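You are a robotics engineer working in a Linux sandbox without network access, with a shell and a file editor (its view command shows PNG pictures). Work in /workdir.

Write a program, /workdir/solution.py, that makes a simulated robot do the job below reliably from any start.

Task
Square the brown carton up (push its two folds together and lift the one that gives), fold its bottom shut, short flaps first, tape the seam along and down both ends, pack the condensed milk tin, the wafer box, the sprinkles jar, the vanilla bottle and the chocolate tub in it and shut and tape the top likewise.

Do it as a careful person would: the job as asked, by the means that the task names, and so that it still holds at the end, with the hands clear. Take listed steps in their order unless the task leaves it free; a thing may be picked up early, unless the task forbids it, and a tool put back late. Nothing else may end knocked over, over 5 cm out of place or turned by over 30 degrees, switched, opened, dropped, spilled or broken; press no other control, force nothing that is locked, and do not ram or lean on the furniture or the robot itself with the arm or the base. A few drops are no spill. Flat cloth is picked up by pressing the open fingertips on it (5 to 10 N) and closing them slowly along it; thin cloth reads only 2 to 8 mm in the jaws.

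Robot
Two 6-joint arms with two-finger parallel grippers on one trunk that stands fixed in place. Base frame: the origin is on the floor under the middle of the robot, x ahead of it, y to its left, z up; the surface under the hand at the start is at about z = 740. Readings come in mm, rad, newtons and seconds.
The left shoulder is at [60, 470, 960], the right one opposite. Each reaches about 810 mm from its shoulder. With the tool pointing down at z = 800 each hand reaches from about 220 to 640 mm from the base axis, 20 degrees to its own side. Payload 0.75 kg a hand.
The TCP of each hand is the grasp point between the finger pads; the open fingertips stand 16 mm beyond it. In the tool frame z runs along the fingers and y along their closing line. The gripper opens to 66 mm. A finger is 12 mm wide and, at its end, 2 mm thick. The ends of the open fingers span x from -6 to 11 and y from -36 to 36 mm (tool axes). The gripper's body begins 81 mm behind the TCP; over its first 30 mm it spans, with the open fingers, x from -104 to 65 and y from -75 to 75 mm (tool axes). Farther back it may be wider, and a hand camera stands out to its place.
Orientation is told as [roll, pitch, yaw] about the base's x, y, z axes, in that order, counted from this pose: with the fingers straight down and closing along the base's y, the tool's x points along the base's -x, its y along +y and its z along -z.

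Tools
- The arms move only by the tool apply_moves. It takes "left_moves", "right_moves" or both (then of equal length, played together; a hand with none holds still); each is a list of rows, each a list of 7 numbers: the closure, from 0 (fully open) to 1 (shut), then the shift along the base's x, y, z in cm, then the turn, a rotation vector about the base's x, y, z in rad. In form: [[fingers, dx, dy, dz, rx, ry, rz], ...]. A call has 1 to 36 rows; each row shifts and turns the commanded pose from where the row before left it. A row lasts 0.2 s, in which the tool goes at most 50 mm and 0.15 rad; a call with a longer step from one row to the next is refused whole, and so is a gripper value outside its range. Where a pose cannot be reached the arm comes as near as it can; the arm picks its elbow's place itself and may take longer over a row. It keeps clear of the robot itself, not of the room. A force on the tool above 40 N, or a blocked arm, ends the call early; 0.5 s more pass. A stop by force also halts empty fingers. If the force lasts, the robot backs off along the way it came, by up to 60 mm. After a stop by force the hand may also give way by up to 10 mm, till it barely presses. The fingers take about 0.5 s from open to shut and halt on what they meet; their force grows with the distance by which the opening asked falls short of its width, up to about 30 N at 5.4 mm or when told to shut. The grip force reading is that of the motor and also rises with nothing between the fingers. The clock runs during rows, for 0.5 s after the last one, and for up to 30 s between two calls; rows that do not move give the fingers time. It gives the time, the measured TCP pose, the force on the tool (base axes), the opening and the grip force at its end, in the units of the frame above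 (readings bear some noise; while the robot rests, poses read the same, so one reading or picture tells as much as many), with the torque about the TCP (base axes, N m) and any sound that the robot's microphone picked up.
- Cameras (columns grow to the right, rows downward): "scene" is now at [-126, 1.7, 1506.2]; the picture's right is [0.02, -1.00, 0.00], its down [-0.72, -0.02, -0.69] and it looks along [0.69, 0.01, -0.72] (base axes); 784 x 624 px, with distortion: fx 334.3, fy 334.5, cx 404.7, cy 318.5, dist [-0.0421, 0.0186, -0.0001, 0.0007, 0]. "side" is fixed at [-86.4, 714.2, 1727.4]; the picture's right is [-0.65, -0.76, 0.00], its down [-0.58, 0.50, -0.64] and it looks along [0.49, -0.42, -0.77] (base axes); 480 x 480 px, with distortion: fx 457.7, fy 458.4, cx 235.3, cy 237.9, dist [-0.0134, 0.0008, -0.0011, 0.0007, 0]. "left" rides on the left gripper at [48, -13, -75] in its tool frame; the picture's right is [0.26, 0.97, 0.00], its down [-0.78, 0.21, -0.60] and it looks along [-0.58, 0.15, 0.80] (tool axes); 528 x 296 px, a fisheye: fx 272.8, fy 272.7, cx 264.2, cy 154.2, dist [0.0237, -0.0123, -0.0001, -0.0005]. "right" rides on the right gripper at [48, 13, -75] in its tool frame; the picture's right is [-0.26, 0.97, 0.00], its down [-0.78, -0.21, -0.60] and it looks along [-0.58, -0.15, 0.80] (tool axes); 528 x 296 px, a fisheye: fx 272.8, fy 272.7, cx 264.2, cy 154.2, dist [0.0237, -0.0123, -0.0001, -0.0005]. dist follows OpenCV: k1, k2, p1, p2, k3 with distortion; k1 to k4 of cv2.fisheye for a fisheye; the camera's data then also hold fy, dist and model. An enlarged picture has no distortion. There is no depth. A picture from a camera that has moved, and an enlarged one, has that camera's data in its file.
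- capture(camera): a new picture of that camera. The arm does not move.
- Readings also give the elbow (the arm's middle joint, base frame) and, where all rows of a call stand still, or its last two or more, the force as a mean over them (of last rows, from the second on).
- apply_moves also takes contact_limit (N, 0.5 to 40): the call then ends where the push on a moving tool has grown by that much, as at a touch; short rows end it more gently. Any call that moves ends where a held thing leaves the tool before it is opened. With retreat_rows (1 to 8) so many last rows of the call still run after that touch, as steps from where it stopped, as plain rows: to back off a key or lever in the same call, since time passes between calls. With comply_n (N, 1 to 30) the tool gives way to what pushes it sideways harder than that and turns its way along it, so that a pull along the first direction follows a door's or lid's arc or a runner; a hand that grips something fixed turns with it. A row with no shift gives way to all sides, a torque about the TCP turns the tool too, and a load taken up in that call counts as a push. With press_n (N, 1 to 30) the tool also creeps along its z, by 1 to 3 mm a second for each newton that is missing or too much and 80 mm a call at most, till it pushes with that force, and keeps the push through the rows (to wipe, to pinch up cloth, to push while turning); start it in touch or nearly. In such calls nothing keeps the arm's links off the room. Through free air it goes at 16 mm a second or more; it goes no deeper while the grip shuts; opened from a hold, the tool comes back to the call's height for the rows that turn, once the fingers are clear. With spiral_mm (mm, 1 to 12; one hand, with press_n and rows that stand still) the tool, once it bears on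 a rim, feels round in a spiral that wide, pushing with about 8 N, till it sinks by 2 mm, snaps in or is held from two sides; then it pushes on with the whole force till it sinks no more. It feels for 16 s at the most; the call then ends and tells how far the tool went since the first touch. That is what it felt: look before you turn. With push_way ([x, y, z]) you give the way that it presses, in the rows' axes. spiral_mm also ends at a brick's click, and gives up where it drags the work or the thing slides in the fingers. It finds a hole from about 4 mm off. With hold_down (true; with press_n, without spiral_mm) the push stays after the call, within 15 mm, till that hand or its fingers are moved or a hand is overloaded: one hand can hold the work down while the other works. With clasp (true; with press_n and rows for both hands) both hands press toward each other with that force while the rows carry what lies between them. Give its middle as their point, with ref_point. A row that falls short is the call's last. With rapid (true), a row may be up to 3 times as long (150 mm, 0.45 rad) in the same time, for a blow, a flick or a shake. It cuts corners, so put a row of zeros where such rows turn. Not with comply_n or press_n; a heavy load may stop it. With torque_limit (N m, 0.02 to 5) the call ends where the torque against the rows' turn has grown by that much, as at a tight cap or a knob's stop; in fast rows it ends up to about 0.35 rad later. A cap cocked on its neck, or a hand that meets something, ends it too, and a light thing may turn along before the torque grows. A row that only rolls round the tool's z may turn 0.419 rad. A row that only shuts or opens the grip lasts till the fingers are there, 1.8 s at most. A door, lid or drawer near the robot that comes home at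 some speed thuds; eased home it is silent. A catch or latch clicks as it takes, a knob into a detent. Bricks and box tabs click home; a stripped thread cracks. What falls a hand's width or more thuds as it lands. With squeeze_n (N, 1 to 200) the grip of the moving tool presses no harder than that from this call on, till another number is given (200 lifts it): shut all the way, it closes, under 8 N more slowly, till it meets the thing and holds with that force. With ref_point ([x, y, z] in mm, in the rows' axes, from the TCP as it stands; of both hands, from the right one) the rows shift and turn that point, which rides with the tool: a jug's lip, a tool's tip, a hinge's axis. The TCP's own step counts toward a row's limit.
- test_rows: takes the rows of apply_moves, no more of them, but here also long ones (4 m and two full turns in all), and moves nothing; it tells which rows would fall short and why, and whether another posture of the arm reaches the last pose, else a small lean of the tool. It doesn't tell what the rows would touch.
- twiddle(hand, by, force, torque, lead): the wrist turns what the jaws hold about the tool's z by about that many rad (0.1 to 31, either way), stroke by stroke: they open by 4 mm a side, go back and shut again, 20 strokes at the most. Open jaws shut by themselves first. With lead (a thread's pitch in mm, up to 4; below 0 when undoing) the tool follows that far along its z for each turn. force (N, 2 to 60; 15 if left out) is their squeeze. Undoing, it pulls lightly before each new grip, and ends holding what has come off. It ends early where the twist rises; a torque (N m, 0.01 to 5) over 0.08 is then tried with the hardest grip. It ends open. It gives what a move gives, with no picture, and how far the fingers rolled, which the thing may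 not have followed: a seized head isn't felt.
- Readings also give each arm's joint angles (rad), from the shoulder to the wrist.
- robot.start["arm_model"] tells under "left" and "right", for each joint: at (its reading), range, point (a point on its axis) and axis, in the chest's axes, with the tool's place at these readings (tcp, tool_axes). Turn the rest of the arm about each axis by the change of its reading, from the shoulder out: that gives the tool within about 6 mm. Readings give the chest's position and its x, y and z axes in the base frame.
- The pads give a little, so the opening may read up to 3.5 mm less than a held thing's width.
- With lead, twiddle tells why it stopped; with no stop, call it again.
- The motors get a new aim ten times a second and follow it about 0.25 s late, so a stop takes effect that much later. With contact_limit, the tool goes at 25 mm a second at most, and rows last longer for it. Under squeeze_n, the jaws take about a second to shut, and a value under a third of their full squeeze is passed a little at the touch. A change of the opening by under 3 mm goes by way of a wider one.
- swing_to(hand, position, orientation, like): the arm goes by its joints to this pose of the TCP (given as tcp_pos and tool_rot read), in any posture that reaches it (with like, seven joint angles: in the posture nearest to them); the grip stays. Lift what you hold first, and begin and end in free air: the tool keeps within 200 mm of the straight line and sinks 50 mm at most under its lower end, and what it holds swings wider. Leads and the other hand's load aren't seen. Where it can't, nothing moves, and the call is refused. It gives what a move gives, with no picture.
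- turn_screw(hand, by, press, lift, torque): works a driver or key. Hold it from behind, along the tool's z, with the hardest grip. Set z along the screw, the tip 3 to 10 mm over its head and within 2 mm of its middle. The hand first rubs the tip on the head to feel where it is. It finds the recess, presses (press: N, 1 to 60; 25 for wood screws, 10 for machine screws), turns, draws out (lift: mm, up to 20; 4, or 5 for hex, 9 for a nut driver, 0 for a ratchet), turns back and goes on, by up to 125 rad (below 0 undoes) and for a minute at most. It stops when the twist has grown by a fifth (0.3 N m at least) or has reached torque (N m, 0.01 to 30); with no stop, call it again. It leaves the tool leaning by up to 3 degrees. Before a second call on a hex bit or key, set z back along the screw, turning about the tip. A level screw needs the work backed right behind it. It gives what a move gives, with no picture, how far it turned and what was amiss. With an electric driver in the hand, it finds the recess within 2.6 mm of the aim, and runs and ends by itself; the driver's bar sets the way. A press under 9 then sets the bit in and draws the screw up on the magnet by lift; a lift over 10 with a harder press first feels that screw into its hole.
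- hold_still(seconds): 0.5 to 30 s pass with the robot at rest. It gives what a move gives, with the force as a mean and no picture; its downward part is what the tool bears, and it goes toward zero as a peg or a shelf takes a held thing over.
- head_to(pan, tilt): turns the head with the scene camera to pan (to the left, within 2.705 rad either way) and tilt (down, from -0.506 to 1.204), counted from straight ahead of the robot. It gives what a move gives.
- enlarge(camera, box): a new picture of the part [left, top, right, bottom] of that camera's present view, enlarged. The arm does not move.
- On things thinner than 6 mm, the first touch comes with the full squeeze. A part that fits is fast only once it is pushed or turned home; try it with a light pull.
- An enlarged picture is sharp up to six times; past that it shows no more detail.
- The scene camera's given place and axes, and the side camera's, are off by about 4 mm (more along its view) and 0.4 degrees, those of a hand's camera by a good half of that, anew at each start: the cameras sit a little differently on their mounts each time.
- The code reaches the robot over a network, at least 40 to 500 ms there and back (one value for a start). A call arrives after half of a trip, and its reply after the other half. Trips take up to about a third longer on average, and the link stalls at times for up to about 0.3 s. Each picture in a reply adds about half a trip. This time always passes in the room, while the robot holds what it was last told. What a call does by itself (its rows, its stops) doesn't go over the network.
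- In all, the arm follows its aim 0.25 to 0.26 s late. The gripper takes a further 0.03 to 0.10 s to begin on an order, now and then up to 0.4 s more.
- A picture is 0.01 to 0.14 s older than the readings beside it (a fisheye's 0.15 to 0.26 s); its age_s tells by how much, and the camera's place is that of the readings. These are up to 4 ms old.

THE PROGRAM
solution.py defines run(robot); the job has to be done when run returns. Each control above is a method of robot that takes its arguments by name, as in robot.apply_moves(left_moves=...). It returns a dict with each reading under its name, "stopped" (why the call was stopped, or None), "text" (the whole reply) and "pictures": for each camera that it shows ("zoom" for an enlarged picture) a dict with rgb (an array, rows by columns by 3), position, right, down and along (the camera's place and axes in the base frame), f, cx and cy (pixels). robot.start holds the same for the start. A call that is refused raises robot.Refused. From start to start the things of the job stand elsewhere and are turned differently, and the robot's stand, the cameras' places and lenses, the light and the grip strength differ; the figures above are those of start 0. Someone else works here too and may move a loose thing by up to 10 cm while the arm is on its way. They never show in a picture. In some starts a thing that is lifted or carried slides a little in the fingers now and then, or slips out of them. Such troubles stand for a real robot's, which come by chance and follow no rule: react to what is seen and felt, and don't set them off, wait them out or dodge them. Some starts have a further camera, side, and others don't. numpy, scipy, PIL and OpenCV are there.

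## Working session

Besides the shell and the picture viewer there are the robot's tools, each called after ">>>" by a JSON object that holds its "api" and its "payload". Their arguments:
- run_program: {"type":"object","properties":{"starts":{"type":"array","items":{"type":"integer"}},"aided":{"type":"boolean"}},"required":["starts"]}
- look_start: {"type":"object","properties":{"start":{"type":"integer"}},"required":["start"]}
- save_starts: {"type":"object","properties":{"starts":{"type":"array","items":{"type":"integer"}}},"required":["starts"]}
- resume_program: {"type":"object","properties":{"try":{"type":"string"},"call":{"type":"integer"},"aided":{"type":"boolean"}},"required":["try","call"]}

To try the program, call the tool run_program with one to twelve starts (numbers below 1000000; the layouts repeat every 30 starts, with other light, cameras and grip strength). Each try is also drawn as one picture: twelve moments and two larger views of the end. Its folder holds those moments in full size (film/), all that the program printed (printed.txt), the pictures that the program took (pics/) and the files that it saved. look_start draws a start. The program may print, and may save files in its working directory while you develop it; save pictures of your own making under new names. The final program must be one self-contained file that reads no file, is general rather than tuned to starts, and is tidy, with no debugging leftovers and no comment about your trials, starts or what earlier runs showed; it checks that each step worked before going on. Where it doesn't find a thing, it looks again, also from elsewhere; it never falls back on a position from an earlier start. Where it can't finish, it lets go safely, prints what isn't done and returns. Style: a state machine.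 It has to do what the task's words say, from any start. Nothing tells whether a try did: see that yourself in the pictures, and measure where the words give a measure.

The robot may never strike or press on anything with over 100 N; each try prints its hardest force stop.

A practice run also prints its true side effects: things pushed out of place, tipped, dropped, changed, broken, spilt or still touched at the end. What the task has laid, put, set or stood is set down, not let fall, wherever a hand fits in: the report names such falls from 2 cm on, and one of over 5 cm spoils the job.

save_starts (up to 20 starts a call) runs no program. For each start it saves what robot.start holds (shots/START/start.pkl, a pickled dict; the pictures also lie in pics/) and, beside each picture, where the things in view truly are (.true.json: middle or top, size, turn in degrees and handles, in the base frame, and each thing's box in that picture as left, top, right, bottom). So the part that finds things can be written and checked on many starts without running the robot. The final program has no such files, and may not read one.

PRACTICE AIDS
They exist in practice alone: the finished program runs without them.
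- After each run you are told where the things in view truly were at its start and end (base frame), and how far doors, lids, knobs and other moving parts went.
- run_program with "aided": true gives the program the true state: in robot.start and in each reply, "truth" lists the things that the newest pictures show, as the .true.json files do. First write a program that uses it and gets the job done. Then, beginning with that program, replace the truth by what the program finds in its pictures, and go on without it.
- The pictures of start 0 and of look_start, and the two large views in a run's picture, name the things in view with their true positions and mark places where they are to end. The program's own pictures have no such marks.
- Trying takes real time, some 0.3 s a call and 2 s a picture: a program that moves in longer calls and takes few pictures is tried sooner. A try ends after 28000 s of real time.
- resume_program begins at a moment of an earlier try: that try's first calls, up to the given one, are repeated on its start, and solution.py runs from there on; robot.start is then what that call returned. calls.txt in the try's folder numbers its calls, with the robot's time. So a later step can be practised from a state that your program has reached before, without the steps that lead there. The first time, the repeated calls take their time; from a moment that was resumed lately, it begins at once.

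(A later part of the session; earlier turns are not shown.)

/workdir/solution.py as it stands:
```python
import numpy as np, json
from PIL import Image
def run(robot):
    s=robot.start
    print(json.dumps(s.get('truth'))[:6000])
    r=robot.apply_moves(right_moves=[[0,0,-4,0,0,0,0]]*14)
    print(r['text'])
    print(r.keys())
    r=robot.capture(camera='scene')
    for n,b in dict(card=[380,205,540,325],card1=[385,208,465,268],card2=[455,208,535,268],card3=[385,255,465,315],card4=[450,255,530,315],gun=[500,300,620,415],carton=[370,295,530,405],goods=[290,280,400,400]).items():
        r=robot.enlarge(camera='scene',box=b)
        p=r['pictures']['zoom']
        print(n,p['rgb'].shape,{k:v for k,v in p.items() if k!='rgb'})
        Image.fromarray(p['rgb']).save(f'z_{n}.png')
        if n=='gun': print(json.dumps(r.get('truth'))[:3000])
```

View /workdir/v/a.jpg

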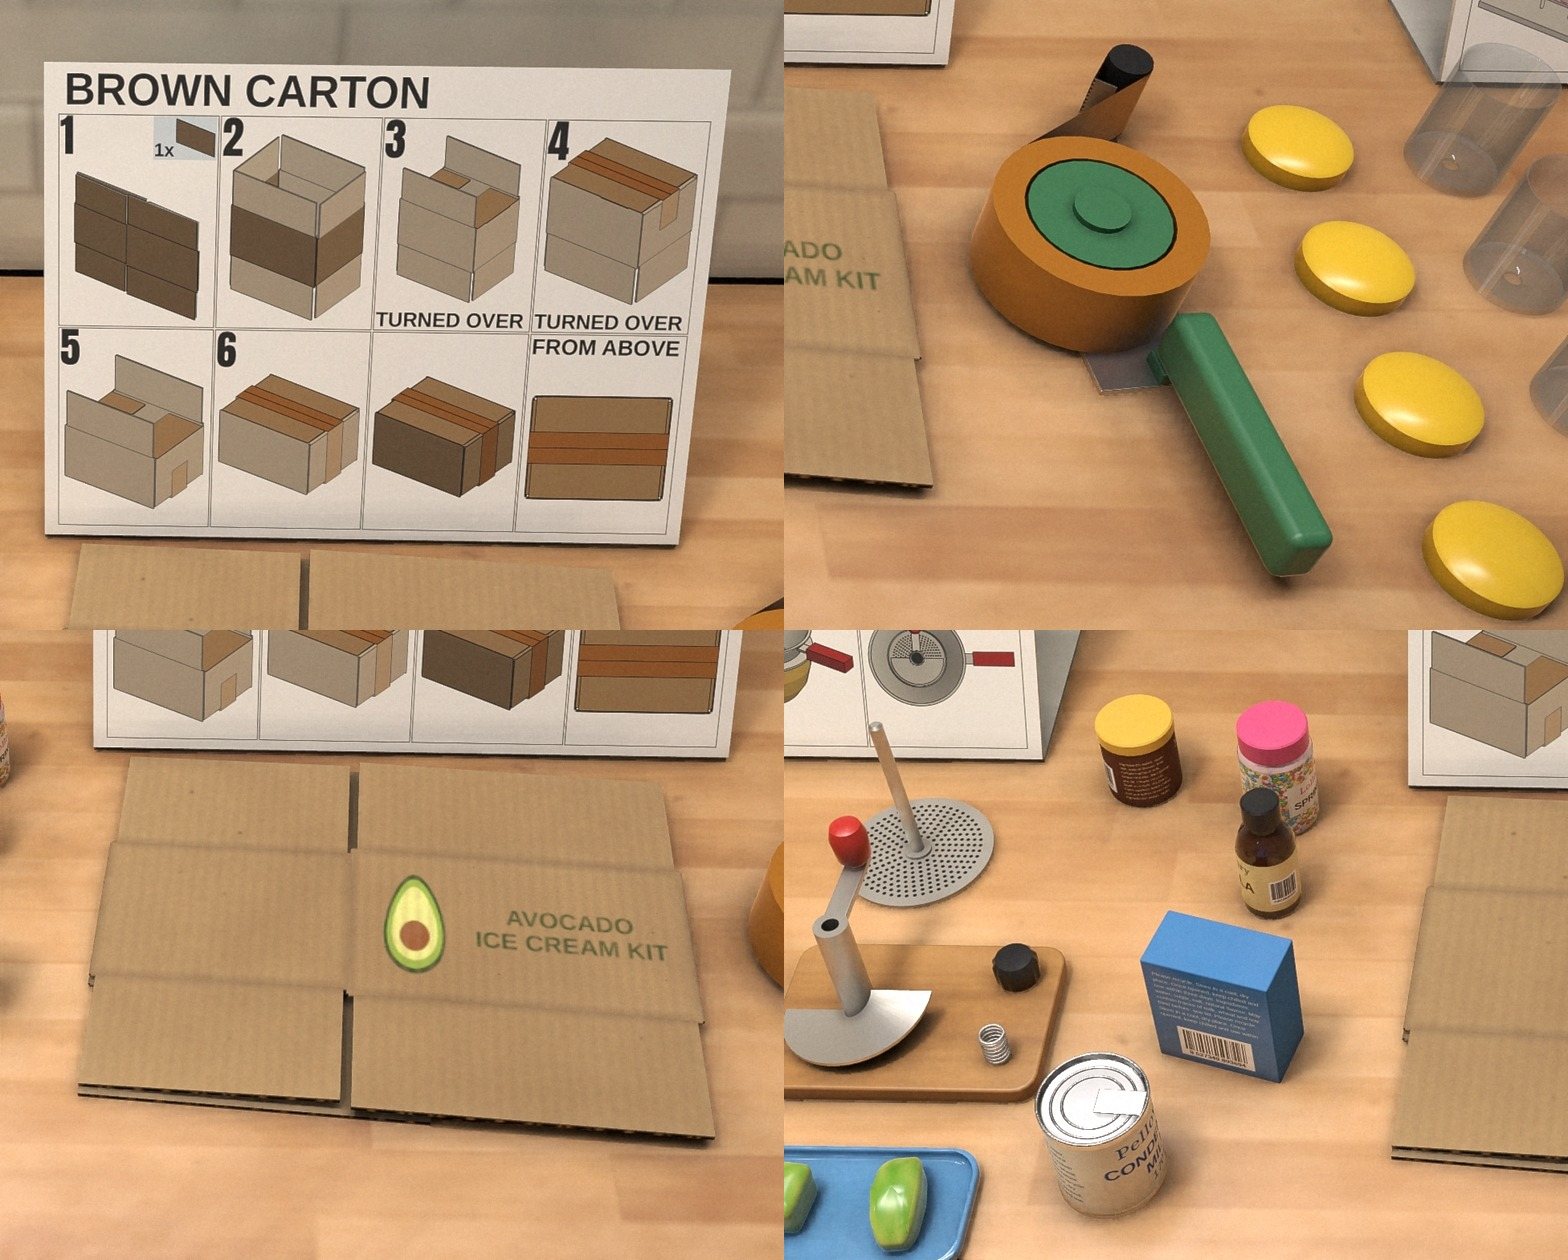

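```bash
cd /workdir && python3 - <<'E'
import json,glob,pickle,collections
names=collections.Counter()
for s in range(30):
    T={}
    for f in glob.glob(f'/workdir/shots/{s}/pics/*.true.json'):
        for t in json.load(open(f))['things']: T[t['name']]=t
    names.update(T.keys())
    c=T.get('brown carton',{})
    d=pickle.load(open(f'shots/{s}/start.pkl','rb'))
    p=d['pictures']['scene']
    print(s,c.get('centre'),c.get('yaw'),T.get('brown carton inside',{}).get('size'),[[int(v) for v in T[n]['centre'][:2]] if n in T else None for n in('condensed milk tin','wafer box','sprinkles jar','vanilla bottle','chocolate tub') ],p['position'].round(),round(p['f']),d['chest position'][2], d['arm_model']['left']['point'][1][:2])
print(names)
E
grep -o '"name": "[^"]*"' runs/003_start0/printed.txt | sort | uniq -c
```

```text
0 [493.0, -44.0, 742.0] -94.0 [188.0, 138.0] [[359, 205], [442, 154], [618, 144], [548, 143], [643, 233]] [-126.    2. 1506.] 334 960.1 [60.0, 470.0]
1 [422.0, -45.0, 742.0] -80.0 [188.0, 138.0] [[437, 136], [653, 193], [348, 119], [570, 190], [590, 112]] [-130.   22. 1506.] 315 959.9 [60.0, 470.0]
2 None None [188.0, 138.0] [[355, 120], [512, 211], [463, 132], [530, 5], [623, 128]] [-131.   10. 1499.] 344 960.2 [60.0, 470.0]
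3 None None [188.0, 138.0] [[436, 93], [639, 84], [338, 6], [551, 178], [529, 17]] [-124.    0. 1510.] 424 960.0 [60.0, 470.0]
4 [445.0, -133.0, 742.0] -83.0 [188.0, 138.0] [[616, 27], [464, 30], [337, 57], [476, 100], [603, 128]] [-137.   -7. 1492.] 362 960.1 [60.0, 470.0]
5 [410.0, -136.0, 742.0] -95.0 [188.0, 138.0] [[325, 78], [528, 45], [619, 125], [428, 112], [539, 144]] [-133.   -4. 1496.] 397 960.0 [60.0, 470.0]
6 None None [188.0, 138.0] [[310, 193], [616, 140], [483, 154], [669, 213], [551, 238]] [-133.  -15. 1498.] 342 960.0 [60.0, 470.0]
7 [433.0, -59.0, 742.0] -84.0 [188.0, 138.0] [[519, 123], [693, 228], [655, 116], [369, 152], [541, 204]] [-125.   10. 1508.] 353 960.1 [60.0, 470.0]
8 [438.0, -112.0, 742.0] -96.0 [188.0, 138.0] [[304, 96], [575, 195], [483, 151], [411, 142], [557, 86]] [-129.  -12. 1502.] 355 960.0 [60.0, 470.0]
9 [329.0, -107.0, 742.0] -65.0 [188.0, 138.0] [[337, 67], [623, 146], [282, 166], [399, 113], [501, 75]] [-135.   13. 1495.] 380 960.0 [60.0, 470.0]
10 [478.0, -63.0, 742.0] -90.0 [188.0, 138.0] [[347, 182], [526, 117], [360, 93], [671, 182], [576, 226]] [-1.340e+02 -1.000e+00  1.495e+03] 395 960.0 [60.0, 470.0]
11 [400.0, -90.0, 742.0] -90.0 [188.0, 138.0] [[292, 112], [597, 111], [511, 80], [431, 137], [588, 171]] [-138.   11. 1491.] 420 960.1 [60.0, 470.0]
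12 [441.0, -44.0, 742.0] -96.0 [188.0, 138.0] [[415, 144], [623, 77], [680, 183], [604, -38], [605, 219]] [-133.   -9. 1496.] 334 960.0 [60.0, 470.0]
13 [475.0, -46.0, 742.0] -77.0 [188.0, 138.0] [[343, 208], [644, 111], [451, 177], [360, 104], [547, 205]] [-132.    4. 1498.] 395 960.0 [60.0, 470.0]
14 [344.0, -76.0, 742.0] -87.0 [188.0, 138.0] [[370, 157], [492, 76], [288, 73], [539, 170], [578, 96]] [-133.   -5. 1496.] 347 959.9 [60.0, 470.0]
15 [389.0, -147.0, 742.0] -89.0 [188.0, 138.0] [[464, 3], [468, 92], [312, 128], [383, 61], [532, 10]] [-139.    6. 1489.] 336 959.8 [60.0, 470.0]
16 None None [188.0, 138.0] [[388, 13], [638, 132], [294, 65], [563, 168], [500, 53]] [-128.  -17. 1506.] 381 960.0 [60.0, 470.0]
17 [370.0, -145.0, 742.0] -89.0 [188.0, 138.0] [[461, 13], [566, 155], [320, 12], [521, 78], [370, 81]] [-130.   -2. 1500.] 401 959.9 [60.0, 470.0]
18 [442.0, -80.0, 742.0] -78.0 [188.0, 138.0] [[451, 136], [593, 21], [558, 134], [294, 22], [594, 236]] [-140.   22. 1492.] 322 960.0 [60.0, 470.0]
19 None None [188.0, 138.0] [[300, -136], [549, 106], [563, 31], [492, 27], [432, 53]] [-127.   -5. 1505.] 360 960.1 [60.0, 470.0]
20 None None [188.0, 138.0] [[439, 65], [642, 196], [335, 125], [445, 135], [612, 91]] [-139.    3. 1489.] 320 960.1 [60.0, 470.0]
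21 [423.0, -122.0, 742.0] -86.0 [188.0, 138.0] [[477, 153], [461, 61], [373, 154], [226, 118], [595, 195]] [-151.  -16. 1480.] 346 960.0 [60.0, 470.0]
22 [427.0, -25.0, 742.0] -89.0 [188.0, 138.0] [[306, 109], [624, 133], [394, 113], [611, 220], [501, 183]] [-135.    4. 1493.] 312 959.9 [60.0, 470.0]
23 [468.0, -213.0, 742.0] -91.0 [188.0, 138.0] [[301, 0], [489, -50], [418, -38], [398, 63], [552, 76]] [-1.400e+02 -1.000e+00  1.488e+03] 395 960.0 [60.0, 470.0]
24 [455.0, -40.0, 742.0] -94.0 [188.0, 138.0] [[422, 123], [516, 117], [479, 196], [571, 189], [552, 263]] [-125.   -5. 1509.] 372 960.1 [60.0, 470.0]
25 None None [188.0, 138.0] [[440, 148], [325, 127], [526, 190], [578, 126], [639, 236]] [-128.   13. 1504.] 393 960.0 [60.0, 470.0]
26 [389.0, -117.0, 742.0] -92.0 [188.0, 138.0] [[354, 75], [570, -42], [464, 86], [242, 50], [562, 214]] [-131.   -4. 1499.] 429 960.0 [60.0, 470.0]
27 [366.0, -85.0, 742.0] -86.0 [188.0, 138.0] [[302, 108], [575, 131], [384, 138], [610, 209], [486, 77]] [-128.    9. 1505.] 418 960.0 [60.0, 470.0]
28 None None [188.0, 138.0] [[307, 57], [557, 153], [419, 72], [596, 28], [511, 20]] [-136.  -11. 1491.] 410 960.2 [60.0, 470.0]
29 [363.0, -129.0, 742.0] -72.0 [188.0, 138.0] [[319, 149], [651, 114], [385, 46], [535, -24], [463, 153]] [-137.  -17. 1492.] 404 960.1 [60.0, 470.0]
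Counter({'condensed milk tin': 30, 'brown carton inside': 30, 'wafer box': 30, 'sprinkles jar': 30, 'vanilla bottle': 30, 'chocolate tub': 30, 'brown carton left bottom flap': 25, 'brown carton back bottom flap': 25, 'brown carton': 22, 'brown carton front bottom flap': 21, 'coil spring': 21, 'brown carton left wall': 20, 'avocado wedge': 20, 'brown carton back wall': 19, 'crank paddle': 17, 'lock knob': 16, 'brown carton left top flap': 14, 'brown carton right bottom flap': 12, 'oak peg board': 12, 'blue tasting dish': 12, 'brown carton front top flap': 10, 'avocado cube': 10, 'brown carton right wall': 9, 'brown carton back top flap': 8, 'yellow pudding basin': 4, 'sieve disc': 2})
      1 "name": "brown carton back bottom flap"
      1 "name": "brown carton back top flap"
      1 "name": "brown carton back wall"
      1 "name": "brown carton front bottom flap"
      1 "name": "brown carton front top flap"
      2 "name": "brown carton inside"
      1 "name": "brown carton left bottom flap"
      1 "name": "brown carton left top flap"
      1 "name": "brown carton left wall"
      2 "name": "brown carton"
      2 "name": "chocolate tub"
      2 "name": "condensed milk tin"
      1 "name": "plunger rack"
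      2 "name": "plunger"
      3 "name": "push pop lid"
      3 "name": "push pop tube"
      2 "name": "sprinkles jar"
      2 "name": "vanilla bottle"
      2 "name": "wafer box"
      1 "name": "yellow pudding basin"
```

```bash
cd /workdir && cat > dev/kin.py <<'E'
import numpy as np
import cv2
from scipy.spatial.transform import Rotation as Rot

TOOL_DOWN = np.diag([-1.0, 1.0, -1.0])


def unit(v):
    v = np.asarray(v, float)
    return v / np.linalg.norm(v)


def turn(axis, angle):
    return Rot.from_rotvec(unit(axis) * angle).as_matrix()


def rpy_to_axes(rpy):
    return Rot.from_euler('xyz', rpy).as_matrix() @ TOOL_DOWN


def axes_to_rpy(R):
    return Rot.from_matrix(R @ TOOL_DOWN).as_euler('xyz')


def tool_axes(z, x):
    z = unit(z)
    x = unit(np.asarray(x, float) - z * np.dot(x, z))
    return np.column_stack([x, np.cross(z, x), z])


class Cam:
    def __init__(self, pic):
        self.rgb = pic.get('rgb')
        self.pos = np.array(pic['position'], float)
        u, _, vt = np.linalg.svd(np.column_stack([pic['right'], pic['down'], pic['along']]))
        self.R = u @ vt
        self.f = np.array([pic['f'], pic.get('fy', pic['f'])], float)
        self.c = np.array([pic['cx'], pic['cy']], float)
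        self.dist = np.array(pic['dist'], float) if pic.get('dist') is not None else None
        self.fisheye = pic.get('model') == 'fisheye'

    def project(self, P):
        q = (np.asarray(P, float) - self.pos) @ self.R
        if self.fisheye:
            r = np.hypot(q[..., 0], q[..., 1]) + 1e-9
            t = np.arctan2(r, q[..., 2])
            k = self.dist
            td = t * (1 + k[0] * t**2 + k[1] * t**4 + k[2] * t**6 + k[3] * t**8)
            return q[..., :2] * (td / r)[..., None] * self.f + self.c
        x, y = q[..., 0] / q[..., 2], q[..., 1] / q[..., 2]
        if self.dist is not None:
            k1, k2, p1, p2, k3 = self.dist
            r2 = x * x + y * y
            s = 1 + k1 * r2 + k2 * r2**2 + k3 * r2**3
            x, y = x * s + 2 * p1 * x * y + p2 * (r2 + 2 * x * x), y * s + p1 * (r2 + 2 * y * y) + 2 * p2 * x * y
        return np.stack([x, y], -1) * self.f + self.c

    def rays(self, uv):
        uv = np.asarray(uv, float)
        n = ((uv - self.c) / self.f).reshape(-1, 1, 2)
        if self.fisheye:
            n = cv2.fisheye.undistortPoints(n, np.eye(3), self.dist)
        elif self.dist is not None:
            n = cv2.undistortPoints(n, np.eye(3), self.dist)
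        n = n.reshape(uv.shape)
        d = np.concatenate([n, np.ones(uv.shape[:-1] + (1,))], -1) @ self.R.T
        return d / np.linalg.norm(d, axis=-1, keepdims=True)

    def on_level(self, uv, z):
        d = self.rays(uv)
        return self.pos + d * ((z - self.pos[2]) / d[..., 2])[..., None]
E
cat > dev/top.py <<'E'
import sys; sys.path.insert(0,'dev')
from kin import *
import pickle
from PIL import Image
ims=[]
for s in range(30):
    d=pickle.load(open(f'shots/{s}/start.pkl','rb'))
    c=Cam(d['pictures']['scene'])
    X,Y=np.meshgrid(np.arange(760,100,-2.8),np.arange(400,-680,-2.8),indexing='ij')
    uv=c.project(np.stack([X,Y,X*0+745],-1)).astype(np.float32)
    im=cv2.remap(c.rgb,uv[...,0],uv[...,1],cv2.INTER_LINEAR)
    for sy in(470,-470):
        cv2.circle(im,(int((400-sy)/2.8),int(700/2.8)),int(600/2.8),(0,0,255),1)
    cv2.putText(im,str(s),(10,30),0,1,(255,0,0),2)
    ims.append(im)
ims+= [im*0]*2
Image.fromarray(np.vstack([np.hstack(ims[i:i+4]) for i in range(0,32,4)])).save('v/a.jpg',quality=90)
E
python3 dev/top.py
```

```text
(no output)
```

View /workdir/v/a.jpg

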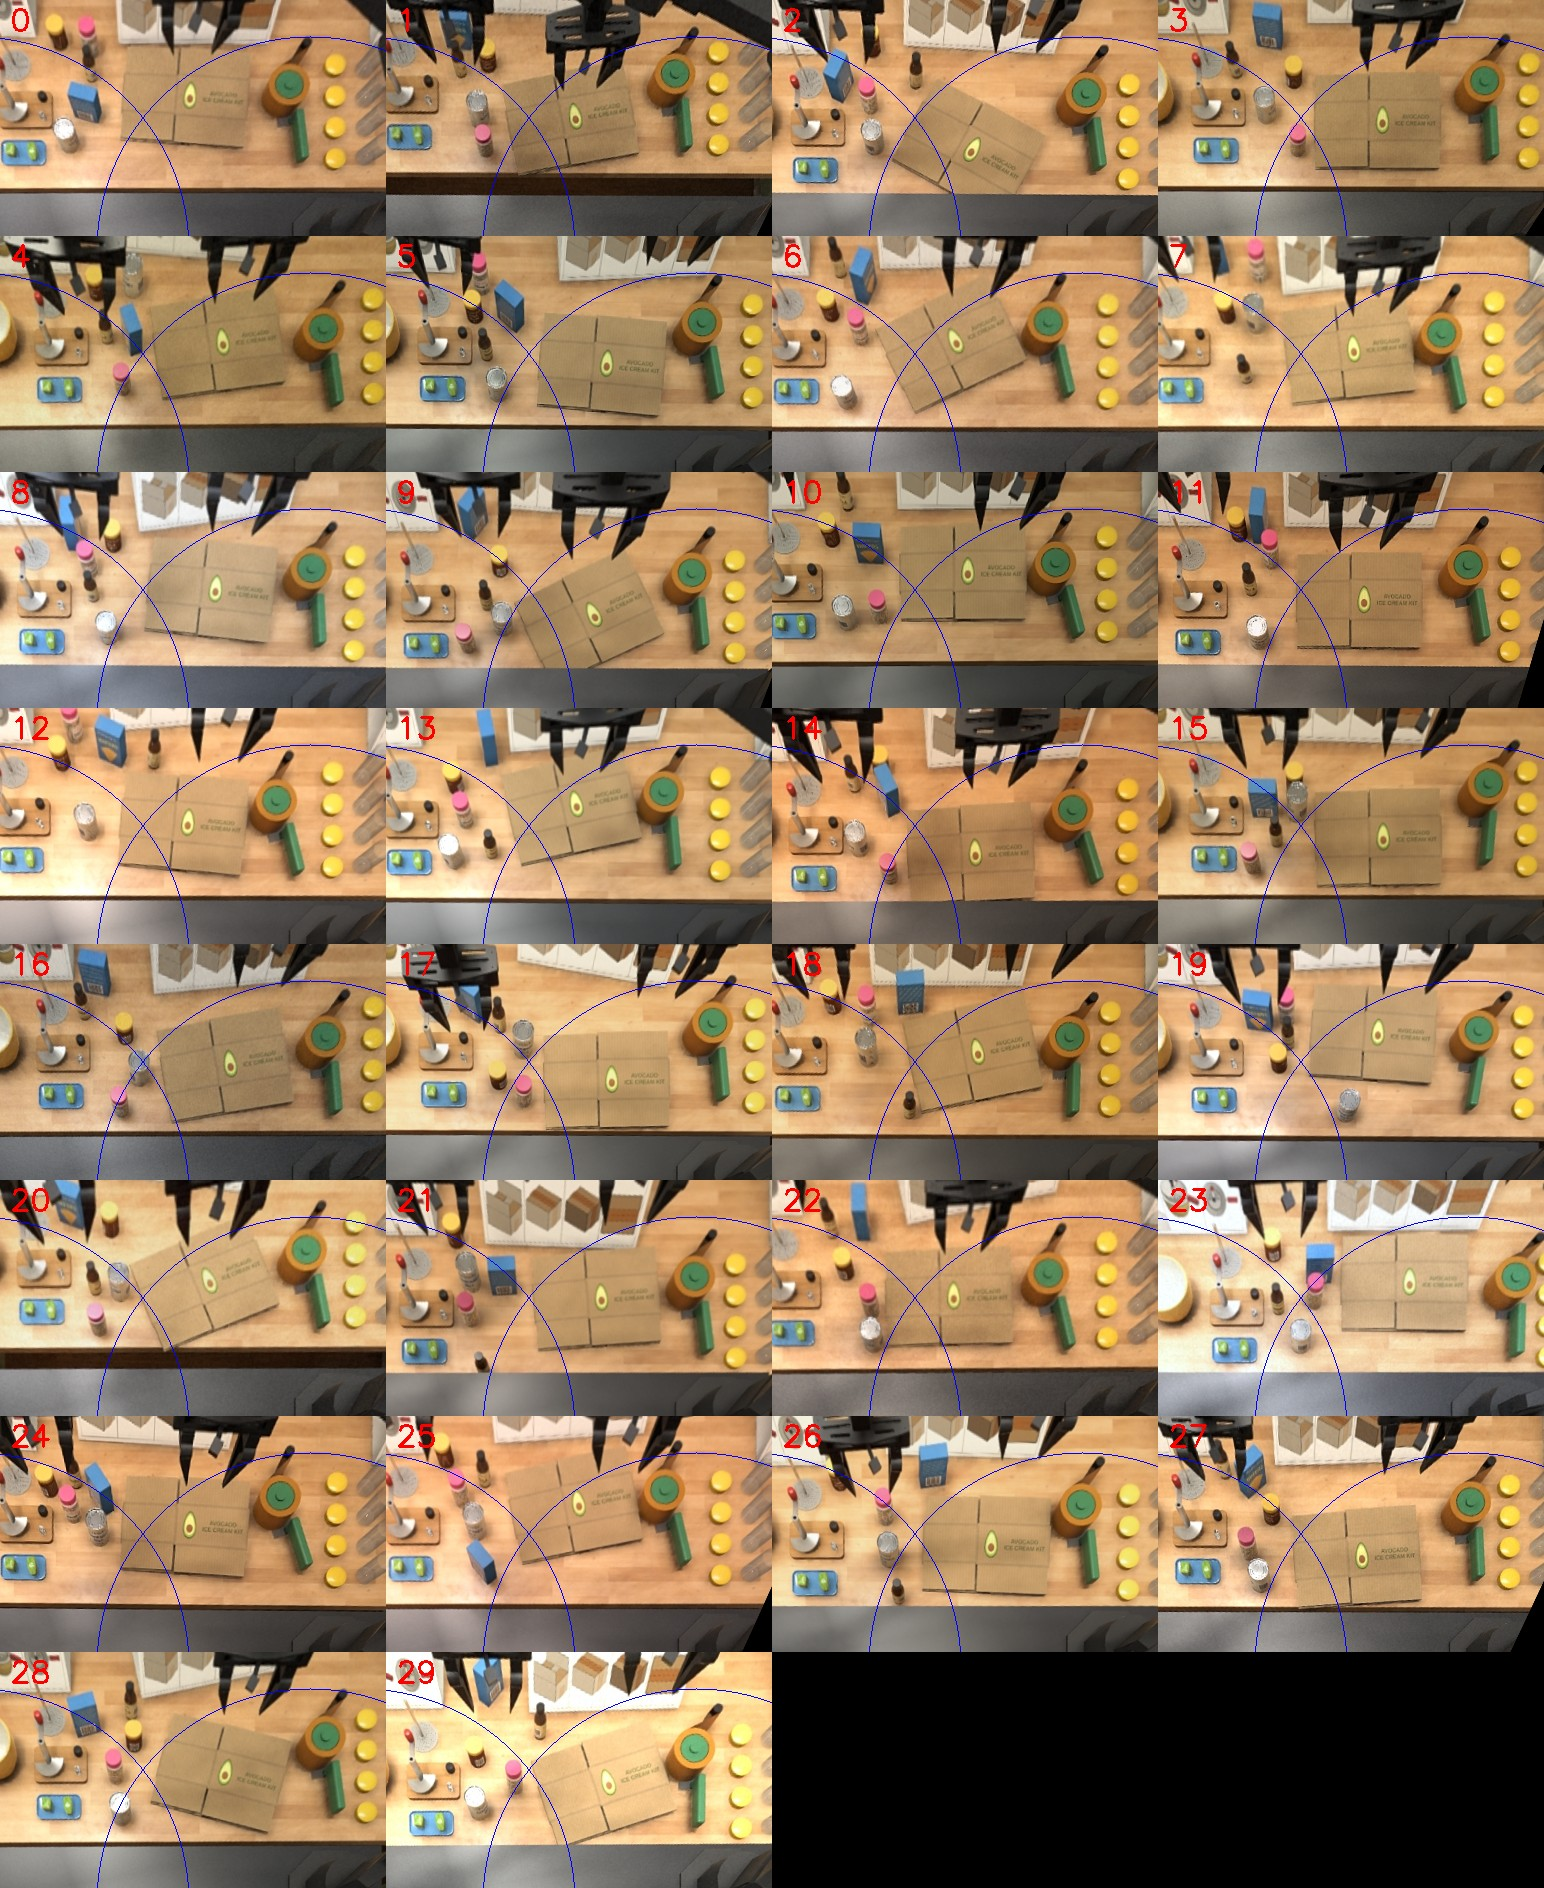

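```bash
cd /workdir && cat > dev/arm.py <<'E'


SHOULDER = {'left': np.array([60.0, 470.0, 960.0]), 'right': np.array([60.0, -470.0, 960.0])}
UPPER, FORE, HAND, CRANK = np.hypot(300, 60), 300.0, 200.0, np.arctan2(60, 300)
LOW = np.array([-3.054, -1.815, 0.035, -3.054, -1.832, -3.054])
HIGH = np.array([3.054, 1.221, 3.106, 3.054, 2.199, 3.054])
MIRROR = {'left': np.array([-1, 1, 1, -1, 1, -1.0]), 'right': np.ones(6)}
X, Y, Z = np.eye(3)


def forward(side, q):
    q = np.asarray(q) * MIRROR[side]
    R = turn(Z, q[0]) @ turn(Y, q[1])
    elbow = SHOULDER[side] + R @ [60, 0, 300]
    R = R @ turn(Y, q[2])
    wrist = elbow + R @ [0, 0, FORE]
    R = R @ turn(Z, q[3]) @ turn(Y, q[4]) @ turn(Z, q[5])
    return wrist + R @ [0, 0, HAND], R, wrist, elbow


def postures(side, p, R):
    """Both elbow-up joint solutions of a tool pose; none where the wrist is out of reach."""
    w = p - HAND * R[:, 2] - SHOULDER[side]
    d = np.linalg.norm(w)
    if d > UPPER + FORE - 1:
        return []
    bend = np.arccos((d * d - UPPER**2 - FORE**2) / (2 * UPPER * FORE))
    lean = np.arctan2(np.hypot(w[0], w[1]), w[2]) - np.arctan2(FORE * np.sin(bend), UPPER + FORE * np.cos(bend))
    q0, q1, q2 = np.arctan2(w[1], w[0]), lean - CRANK, bend + CRANK
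    M = (turn(Z, q0) @ turn(Y, q1 + q2)).T @ R
    out = []
    for s in (1, -1):
        q4 = s * np.arccos(np.clip(M[2, 2], -1, 1))
        q3, q5 = np.arctan2(s * M[1, 2], s * M[0, 2]), np.arctan2(s * M[2, 1], -s * M[2, 0])
        out.append(np.array([q0, q1, q2, q3, q4, q5]) * MIRROR[side])
    return out
E
cat > dev/e1.py <<'E'
import json
from PIL import Image
def q7(q): return [float(v) for v in (q[0],q[1],0,*q[2:])]
def run(robot):
    s=robot.start
    for side in('left','right'):
        q=np.delete(s[side+'_joint angles'],2)
        p,R,_,_=forward(side,q)
        print(p,axes_to_rpy(R),s[side+'_tcp_pos'],s[side+'_tool_rot'],postures(side,p,R)[0],q)
    for d in [(0,-4,0),(0,0,0),(0,0,0),(0,0,-.2),(0,0,-.2),(0,0,-.2),(0,0,-.2),(0,0,-.2),(0,0,-.2),(0,0,.2),(0,0,.2),(0,0,.2),(0,0,.2),(0,0,.2),(0,0,.2),(0,4,0)]:
        r=robot.apply_moves(right_moves=[[0,*d,0,0,0]])
        print(d,r['clock'],r['right_tcp_pos'],r['right_tool_rot'],r['right_contact_force'],list(r['pictures']))
    names={}
    G=np.array([480,-390,770.])
    k=0
    def view(target,campos,xhint,boxes):
        nonlocal k
        # camera at campos looking to target
        Rc=np.column_stack([[-0.26,0.97,0],[-0.78,-0.21,-0.60],[-0.58,-0.15,0.80]])
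        u,_,vt=np.linalg.svd(Rc);Rc=u@vt
        a=unit(np.array(target)-campos); dn=unit(np.array(xhint)-a*np.dot(a,xhint))
        Rw=np.column_stack([np.cross(dn,a),dn,a])
        R=Rw@Rc.T
        p=np.array(campos)-R@[48,13,-75]
        print(p,postures('right',p,R))
        try: r=robot.swing_to(hand='right',position=p.tolist(),orientation=axes_to_rpy(R).tolist())
        except robot.Refused as e:
            print('refused',e);return
        print(r['right_tcp_pos'],r['stopped'])
        r=robot.capture(camera='right')
        for t in r['truth']['things'] if isinstance(r['truth'],dict) else r['truth']: names[t['name']]=t
        for b in boxes:
            r=robot.enlarge(camera='right',box=b)
            Image.fromarray(r['pictures']['zoom']['rgb']).save(f'g{k}.png');k+=1
    B=[[264-110,154-100,264+110,154+24]]
    view([480,-390,770],[470,-390,1150],[1,0,0],[[100,20,430,230]])
    view([600,-440,770],[590,-440,960],[1,0,0],B)
    view([590,-440,790],[560,-300,930],[0,0,1],B)
    r=robot.enlarge(camera='scene',box=[440,200,680,400])
    Image.fromarray(r['pictures']['zoom']['rgb']).save(f's0.png')
    view([600,-440,770],[590,-440,1000],[1,0,0],[])
    view([590,-440,790],[520,-580,940],[0,0,1],B)
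    r=robot.enlarge(camera='scene',box=[540,200,780,400])
    Image.fromarray(r['pictures']['zoom']['rgb']).save(f's1.png')
    view([400,-430,790],[380,-200,900],[0,0,1],[[100,20,430,230]])
    r=robot.enlarge(camera='scene',box=[380,250,620,450])
    Image.fromarray(r['pictures']['zoom']['rgb']).save(f's2.png')
    print(list(names))
    for n in names:
        if 'tape' in n or 'gun' in n or 'disp' in n: print(names[n])
E
cat dev/kin.py dev/arm.py dev/e1.py > solution.py
```

```text
(no output)
```

>>> {"api": "run_program", "payload": {"starts": [0], "aided": true}}

```text
start 0: the program ran to its end; ended at 26 s after 31 calls; force stops 0; side effects: none; picture: runs/004_start0/film.png
truly, at the start (base frame, mm): brown carton middle [493.0, -44.0, 742.0], turned -94.0 degrees; condensed milk tin middle [359.0, 205.0, 773.0], turned -3.0 degrees; brown carton inside top [444.0, -40.0, 818.0], turned -94.0 degrees; wafer box middle [442.0, 154.0, 780.0], turned 74.0 degrees; sprinkles jar middle [618.0, 144.0, 777.0], turned -4.0 degrees; vanilla bottle middle [548.0, 143.0, 781.0], turned 172.0 degrees; chocolate tub middle [643.0, 233.0, 767.0], turned 63.0 degrees; brown carton left bottom flap middle [405.0, -12.0, 748.0], turned to 0.0 degrees (shut 90.0, open 0.0); brown carton front bottom flap middle [399.0, -37.0, 742.0], turned to 0.0 degrees (shut 90.0, open 0.0); brown carton back bottom flap middle [388.0, -186.0, 751.0], turned to 0.0 degrees (shut 90.0, open 0.0); brown carton left wall middle [495.0, -19.0, 748.0], turned to 2.0 degrees (shut 90.0, open 0.0); brown carton back wall middle [481.0, -193.0, 751.0], turned to 178.0 degrees (shut 90.0, open 0.0); brown carton left top flap middle [585.0, -26.0, 748.0], turned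 to 0.0 degrees (shut 90.0, open 0.0); brown carton front top flap middle [587.0, -51.0, 742.0], turned to 0.0 degrees (shut 90.0, open 0.0); brown carton back top flap middle [575.0, -201.0, 751.0], turned to 0.0 degrees (shut 90.0, open 0.0); yellow pudding basin middle [465.0, 510.0, 776.0], turned -90.0 degrees
truly, at the end (base frame, mm): brown carton middle [493.0, -44.0, 742.0], turned -94.0 degrees; condensed milk tin middle [359.0, 205.0, 773.0], turned -3.0 degrees; brown carton inside top [444.0, -40.0, 818.0], turned -94.0 degrees; wafer box middle [442.0, 154.0, 780.0], turned 74.0 degrees; sprinkles jar middle [618.0, 144.0, 777.0], turned -4.0 degrees; vanilla bottle middle [548.0, 143.0, 781.0], turned 172.0 degrees; chocolate tub middle [643.0, 233.0, 767.0], turned 63.0 degrees; brown carton right bottom flap middle [390.0, -211.0, 744.0], turned to -0.0 degrees (shut 90.0, open 0.0); brown carton back bottom flap middle [388.0, -186.0, 751.0], turned to 0.0 degrees (shut 90.0, open 0.0); brown carton back wall middle [481.0, -193.0, 751.0], turned to 178.0 degrees (shut 90.0, open 0.0); green tape gun middle [445.0, -399.0, 769.0], turned 7.0 degrees; brown carton back top flap middle [575.0, -201.0, 751.0], turned to 0.0 degrees (shut 90.0, open 0.0); brown carton front bottom flap middle [399.0, -37.0, 742.0], turned to 0.0 degrees (shut 90.0, open 0.0); push pop lid middle [398.0, -536.0, 749.0], turned -90.0 degrees; brown carton left bottom flap middle [405.0, -12.0, 748.0], turned to 0.0 degrees (shut 90.0, open 0.0); push pop lid middle [311.0, -536.0, 749.0], turned -90.0 degrees
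truly, parts that move: brown carton left bottom flap turns from 90 (shut) to 0 (open) degrees: 0 at the start, 0 to 0 on the way, 0 at the end; brown carton front bottom flap turns from 90 (shut) to 0 (open) degrees: 0 at the start, 0 to 0 on the way, 0 at the end; brown carton back bottom flap turns from 90 (shut) to 0 (open) degrees: 0 at the start, 0 to 0 on the way, 0 at the end; brown carton left wall turns from 90 (shut) to 0 (open) degrees: 2 at the start, 2 to 2 on the way, 2 at the end; brown carton back wall turns from 90 (shut) to 0 (open) degrees: 178 at the start, 178 to 178 on the way, 178 at the end; brown carton left top flap turns from 90 (shut) to 0 (open) degrees: 0 at the start, 0 to 0 on the way, 0 at the end; brown carton front top flap turns from 90 (shut) to 0 (open) degrees: 0 at the start, 0 to 0 on the way, 0 at the end; brown carton back top flap turns from 90 (shut) to 0 (open) degrees: 0 at the start, 0 to 0 on the way, 0 at the end
, 0.017, 0.0] [5.0, 6.9, 2.4] []
(0, 0, -0.2) 7.7 [342.9, -129.4, 1024.3] [-0.021, 0.016, 0.0] [4.7, 5.4, 2.4] []
(0, 0, 0.2) 8.6 [342.9, -129.5, 1024.3] [-0.021, 0.016, 0.0] [3.2, 5.9, 1.5] []
(0, 0, 0.2) 9.4 [342.7, -129.8, 1024.5] [-0.023, 0.018, 0.0] [0.9, 1.8, -3.0] []
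(0, 0, 0.2) 10.3 [341.9, -130.7, 1025.3] [-0.026, 0.021, 0.0] [-0.4, 0.4, -3.6] []
(0, 0, 0.2) 11.1 [342.2, -130.6, 1028.3] [-0.026, 0.019, 0.0] [-0.2, 0.7, -3.6] []
(0, 0, 0.2) 12.0 [342.4, -130.8, 1030.4] [-0.024, 0.019, 0.0] [-0.1, 0.1, -2.8] []
(0, 0, 0.2) 12.9 [342.5, -130.6, 1032.1] [-0.024, 0.019, 0.0] [-0.3, 0.3, -3.5] []
(0, 4, 0) 13.7 [341.0, -93.7, 1046.3] [0.0, -0.002, 0.005] [-4.5, -5.5, -3.9] []
[ 467.39144021 -390.3683841  1060.049682  ] [array([ 0.15207406,  0.6893781 ,  0.64545654,  0.12785074,  2.41201897,
       -0.04058386]), array([ 0.15207406,  0.6893781 ,  0.64545654, -3.01374191, -2.41201897,
        3.10100879])]
refused it found no way there; nothing moved
[ 589.75536429 -440.3683841   870.01219835] []
refused it found no way there; nothing moved
[ 572.37194144 -359.49387925  863.62671172] [array([ 0.27150851,  0.70046489,  1.17322608, -0.16209033,  1.28339735,
        1.41797261]), array([ 0.27150851,  0.70046489,  1.17322608,  2.97950232, -1.28339735,
       -1.72362005])]
[570.2, -358.0, 861.2] None
[ 588.93360235 -440.3683841   910.01818467] []
refused it found no way there; nothing moved
[ 547.80190372 -525.21992445  874.2413696 ] [array([-0.17701709,  0.53140957,  1.43903259,  0.17547836,  1.127569  ,
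       -1.61659171]), array([-0.17701709,  0.53140957,  1.43903259, -2.9661143 , -1.127569  ,
        1.52500094])]
[542.9, -523.6, 851.6] None
[ 386.47452998 -278.70949841  856.86190406] [array([ 0.72812706,  0.4384012 ,  1.74457756, -0.3981328 ,  1.2887797 ,
        2.12849389]), array([ 0.72812706,  0.4384012 ,  1.74457756,  2.74345985, -1.2887797 ,
       -1.01309876])]
[383.3, -280.8, 841.3] None
['brown carton', 'condensed milk tin', 'brown carton inside', 'wafer box', 'sprinkles jar', 'vanilla bottle', 'chocolate tub', 'green tape gun', 'brown carton back top flap', 'push pop lid', 'brown carton back wall', 'brown carton right bottom flap', 'carton leaflet', 'brown carton back bottom flap', 'push pop tube', 'brown carton front bottom flap', 'brown carton left bottom flap']
{'name': 'green tape gun', 'centre': [445.0, -399.0, 769.0], 'size': [307.0, 125.0, 58.0], 'yaw': 7.0, 'tilt': 0, 'foot_top_z': [740.0, 798.0], 'handles': [[354.0, -427.0, 769.0]]}
```

```bash
cd /workdir && cat > dev/m.py <<'E'
#!/usr/bin/env python3
# usage: m.py cols width files...  -> v/a.jpg
import sys,numpy as np,cv2,os
cols=int(sys.argv[1]);W=int(sys.argv[2]);fs=sys.argv[3:]
ims=[]
for f in fs:
    im=cv2.imread(f)
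    if im is None: print('missing',f); continue
    im=cv2.resize(im,(W,int(im.shape[0]*W/im.shape[1])),interpolation=cv2.INTER_AREA if W<im.shape[1] else cv2.INTER_CUBIC)
    lab=os.path.basename(f)[:-4]
    if len({os.path.dirname(g) for g in fs})>1: lab=os.path.basename(os.path.dirname(f)).split('start')[-1]+' '+lab
    cv2.putText(im,lab,(4,14),0,.5,(0,0,0),3);cv2.putText(im,lab,(4,14),0,.5,(0,255,255),1)
    ims.append(im)
rows=[]
for i in range(0,len(ims),cols):
    r=ims[i:i+cols];H=max(x.shape[0] for x in r)
    row=np.zeros((H,W*cols,3),np.uint8)
    for j,x in enumerate(r): row[:x.shape[0],j*W:(j+1)*W]=x
    rows.append(row)
cv2.imwrite(os.environ.get('O','/workdir/v/a.jpg'),np.vstack(rows),[1,90])
E
chmod +x dev/m.py; cd runs/004_start0; head -14 printed.txt | cut -c1-330; ../../dev/m.py 2 760 g0.png g1.png g2.png pics/*0_right.png s0.png s1.png s2.png
```

```text
[ 301.18667429  744.55068134 1068.54661176] [-0.02810912  0.02468497 -0.00034698] [301.2, 744.0, 1068.9] [-0.028, 0.024, 0.0] [-8.5000000e-01  4.4000000e-02  1.4890000e+00  7.7022699e-18
  1.6460000e+00 -8.5000000e-01] [-0.85   0.044  1.489  0.     1.646 -0.85 ]
[ 342.31935871  -91.44536051 1041.38805053] [-0.00992386  0.00744722  0.00296305] [341.9, -91.3, 1041.9] [-0.009, 0.007, 0.003] [ 9.30000000e-01  4.17000000e-01  1.04900000e+00 -1.09655695e-17
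  1.68800000e+00  9.27000000e-01] [0.93  0.417 1.049 0.    1.688 0.927]
(0, -4, 0) 0.8 [342.4, -126.6, 1034.5] [-0.024, 0.019, 0.002] [4.8, 5.9, 2.5] []
(0, 0, 0) 1.7 [342.5, -128.0, 1033.7] [-0.026, 0.021, 0.002] [4.8, 6.5, 2.0] []
(0, 0, 0) 2.5 [342.5, -128.1, 1033.8] [-0.026, 0.021, 0.0] [5.4, 6.6, 2.1] []
(0, 0, -0.2) 3.4 [341.9, -128.7, 1032.1] [-0.026, 0.021, 0.0] [5.6, 6.8, 2.5] []
(0, 0, -0.2) 4.3 [342.2, -128.6, 1031.0] [-0.025, 0.019, 0.0] [5.4, 6.8, 2.1] []
(0, 0, -0.2) 5.1 [341.6, -129.4, 1028.5] [-0.026, 0.021, 0.0] [3.6, 6.1, 1.5] []
(0, 0, -0.2) 6.0 [341.7, -129.4, 1026.5] [-0.024, 0.019, 0.0] [5.7, 6.8, 1.7] []
(0, 0, -0.2) 6.8 [342.9, -129.5, 1025.1] [-0.023, 0.017, 0.0] [5.0, 6.9, 2.4] []
(0, 0, -0.2) 7.7 [342.9, -129.4, 1024.3] [-0.021, 0.016, 0.0] [4.7, 5.4, 2.4] []
(0, 0, 0.2) 8.6 [342.9, -129.5, 1024.3] [-0.021, 0.016, 0.0] [3.2, 5.9, 1.5] []
```

View /workdir/v/a.jpg

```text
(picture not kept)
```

```bash
cd /workdir && cat > dev/rect.py <<'E'
import sys; sys.path.insert(0,'/workdir/dev')
from kin import *
import json
from PIL import Image
def load(f):
    d=json.load(open(f+'.json')); d['rgb']=np.array(Image.open(f+'.png').convert('RGB')); return Cam(d)
def rect(c,o,ex,ey,xr,yr,s=3,grid=20):
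    # image right = ex, up = ey
    A,B=np.meshgrid(np.arange(xr[0],xr[1],1/s),np.arange(yr[1],yr[0],-1/s))
    uv=c.project(np.array(o)+A[...,None]*ex+B[...,None]*ey).astype(np.float32)
    im=cv2.remap(c.rgb,uv[...,0],uv[...,1],cv2.INTER_CUBIC)
    for x in range(-1000,1000,grid):
        for y in range(-1000,1000,grid):
            cv2.circle(im,(int((x-xr[0])*s),int((yr[1]-y)*s)),1,(0,0,255),-1)
        cv2.putText(im,str(x),(int((x-xr[0])*s)-10,12),0,.4,(0,0,255),1)
        cv2.putText(im,str(x),(0,int((yr[1]-x)*s)+4),0,.4,(0,0,255),1)
    return im
if __name__=='__main__':
    c=load('runs/003_start0/pics/008_zoom')
    a=np.radians(7);ex=np.array([np.cos(a),np.sin(a),0]);ey=np.array([-np.sin(a),np.cos(a),0])
    ims=[rect(c,[445,-399,z],ex,ey,(-180,180),(-80,80),3.2) for z in(794,784,742)]
    Image.fromarray(np.vstack(ims)).save('v/a.jpg',quality=92)
E
python3 dev/rect.py
```

```text
(no output)
```

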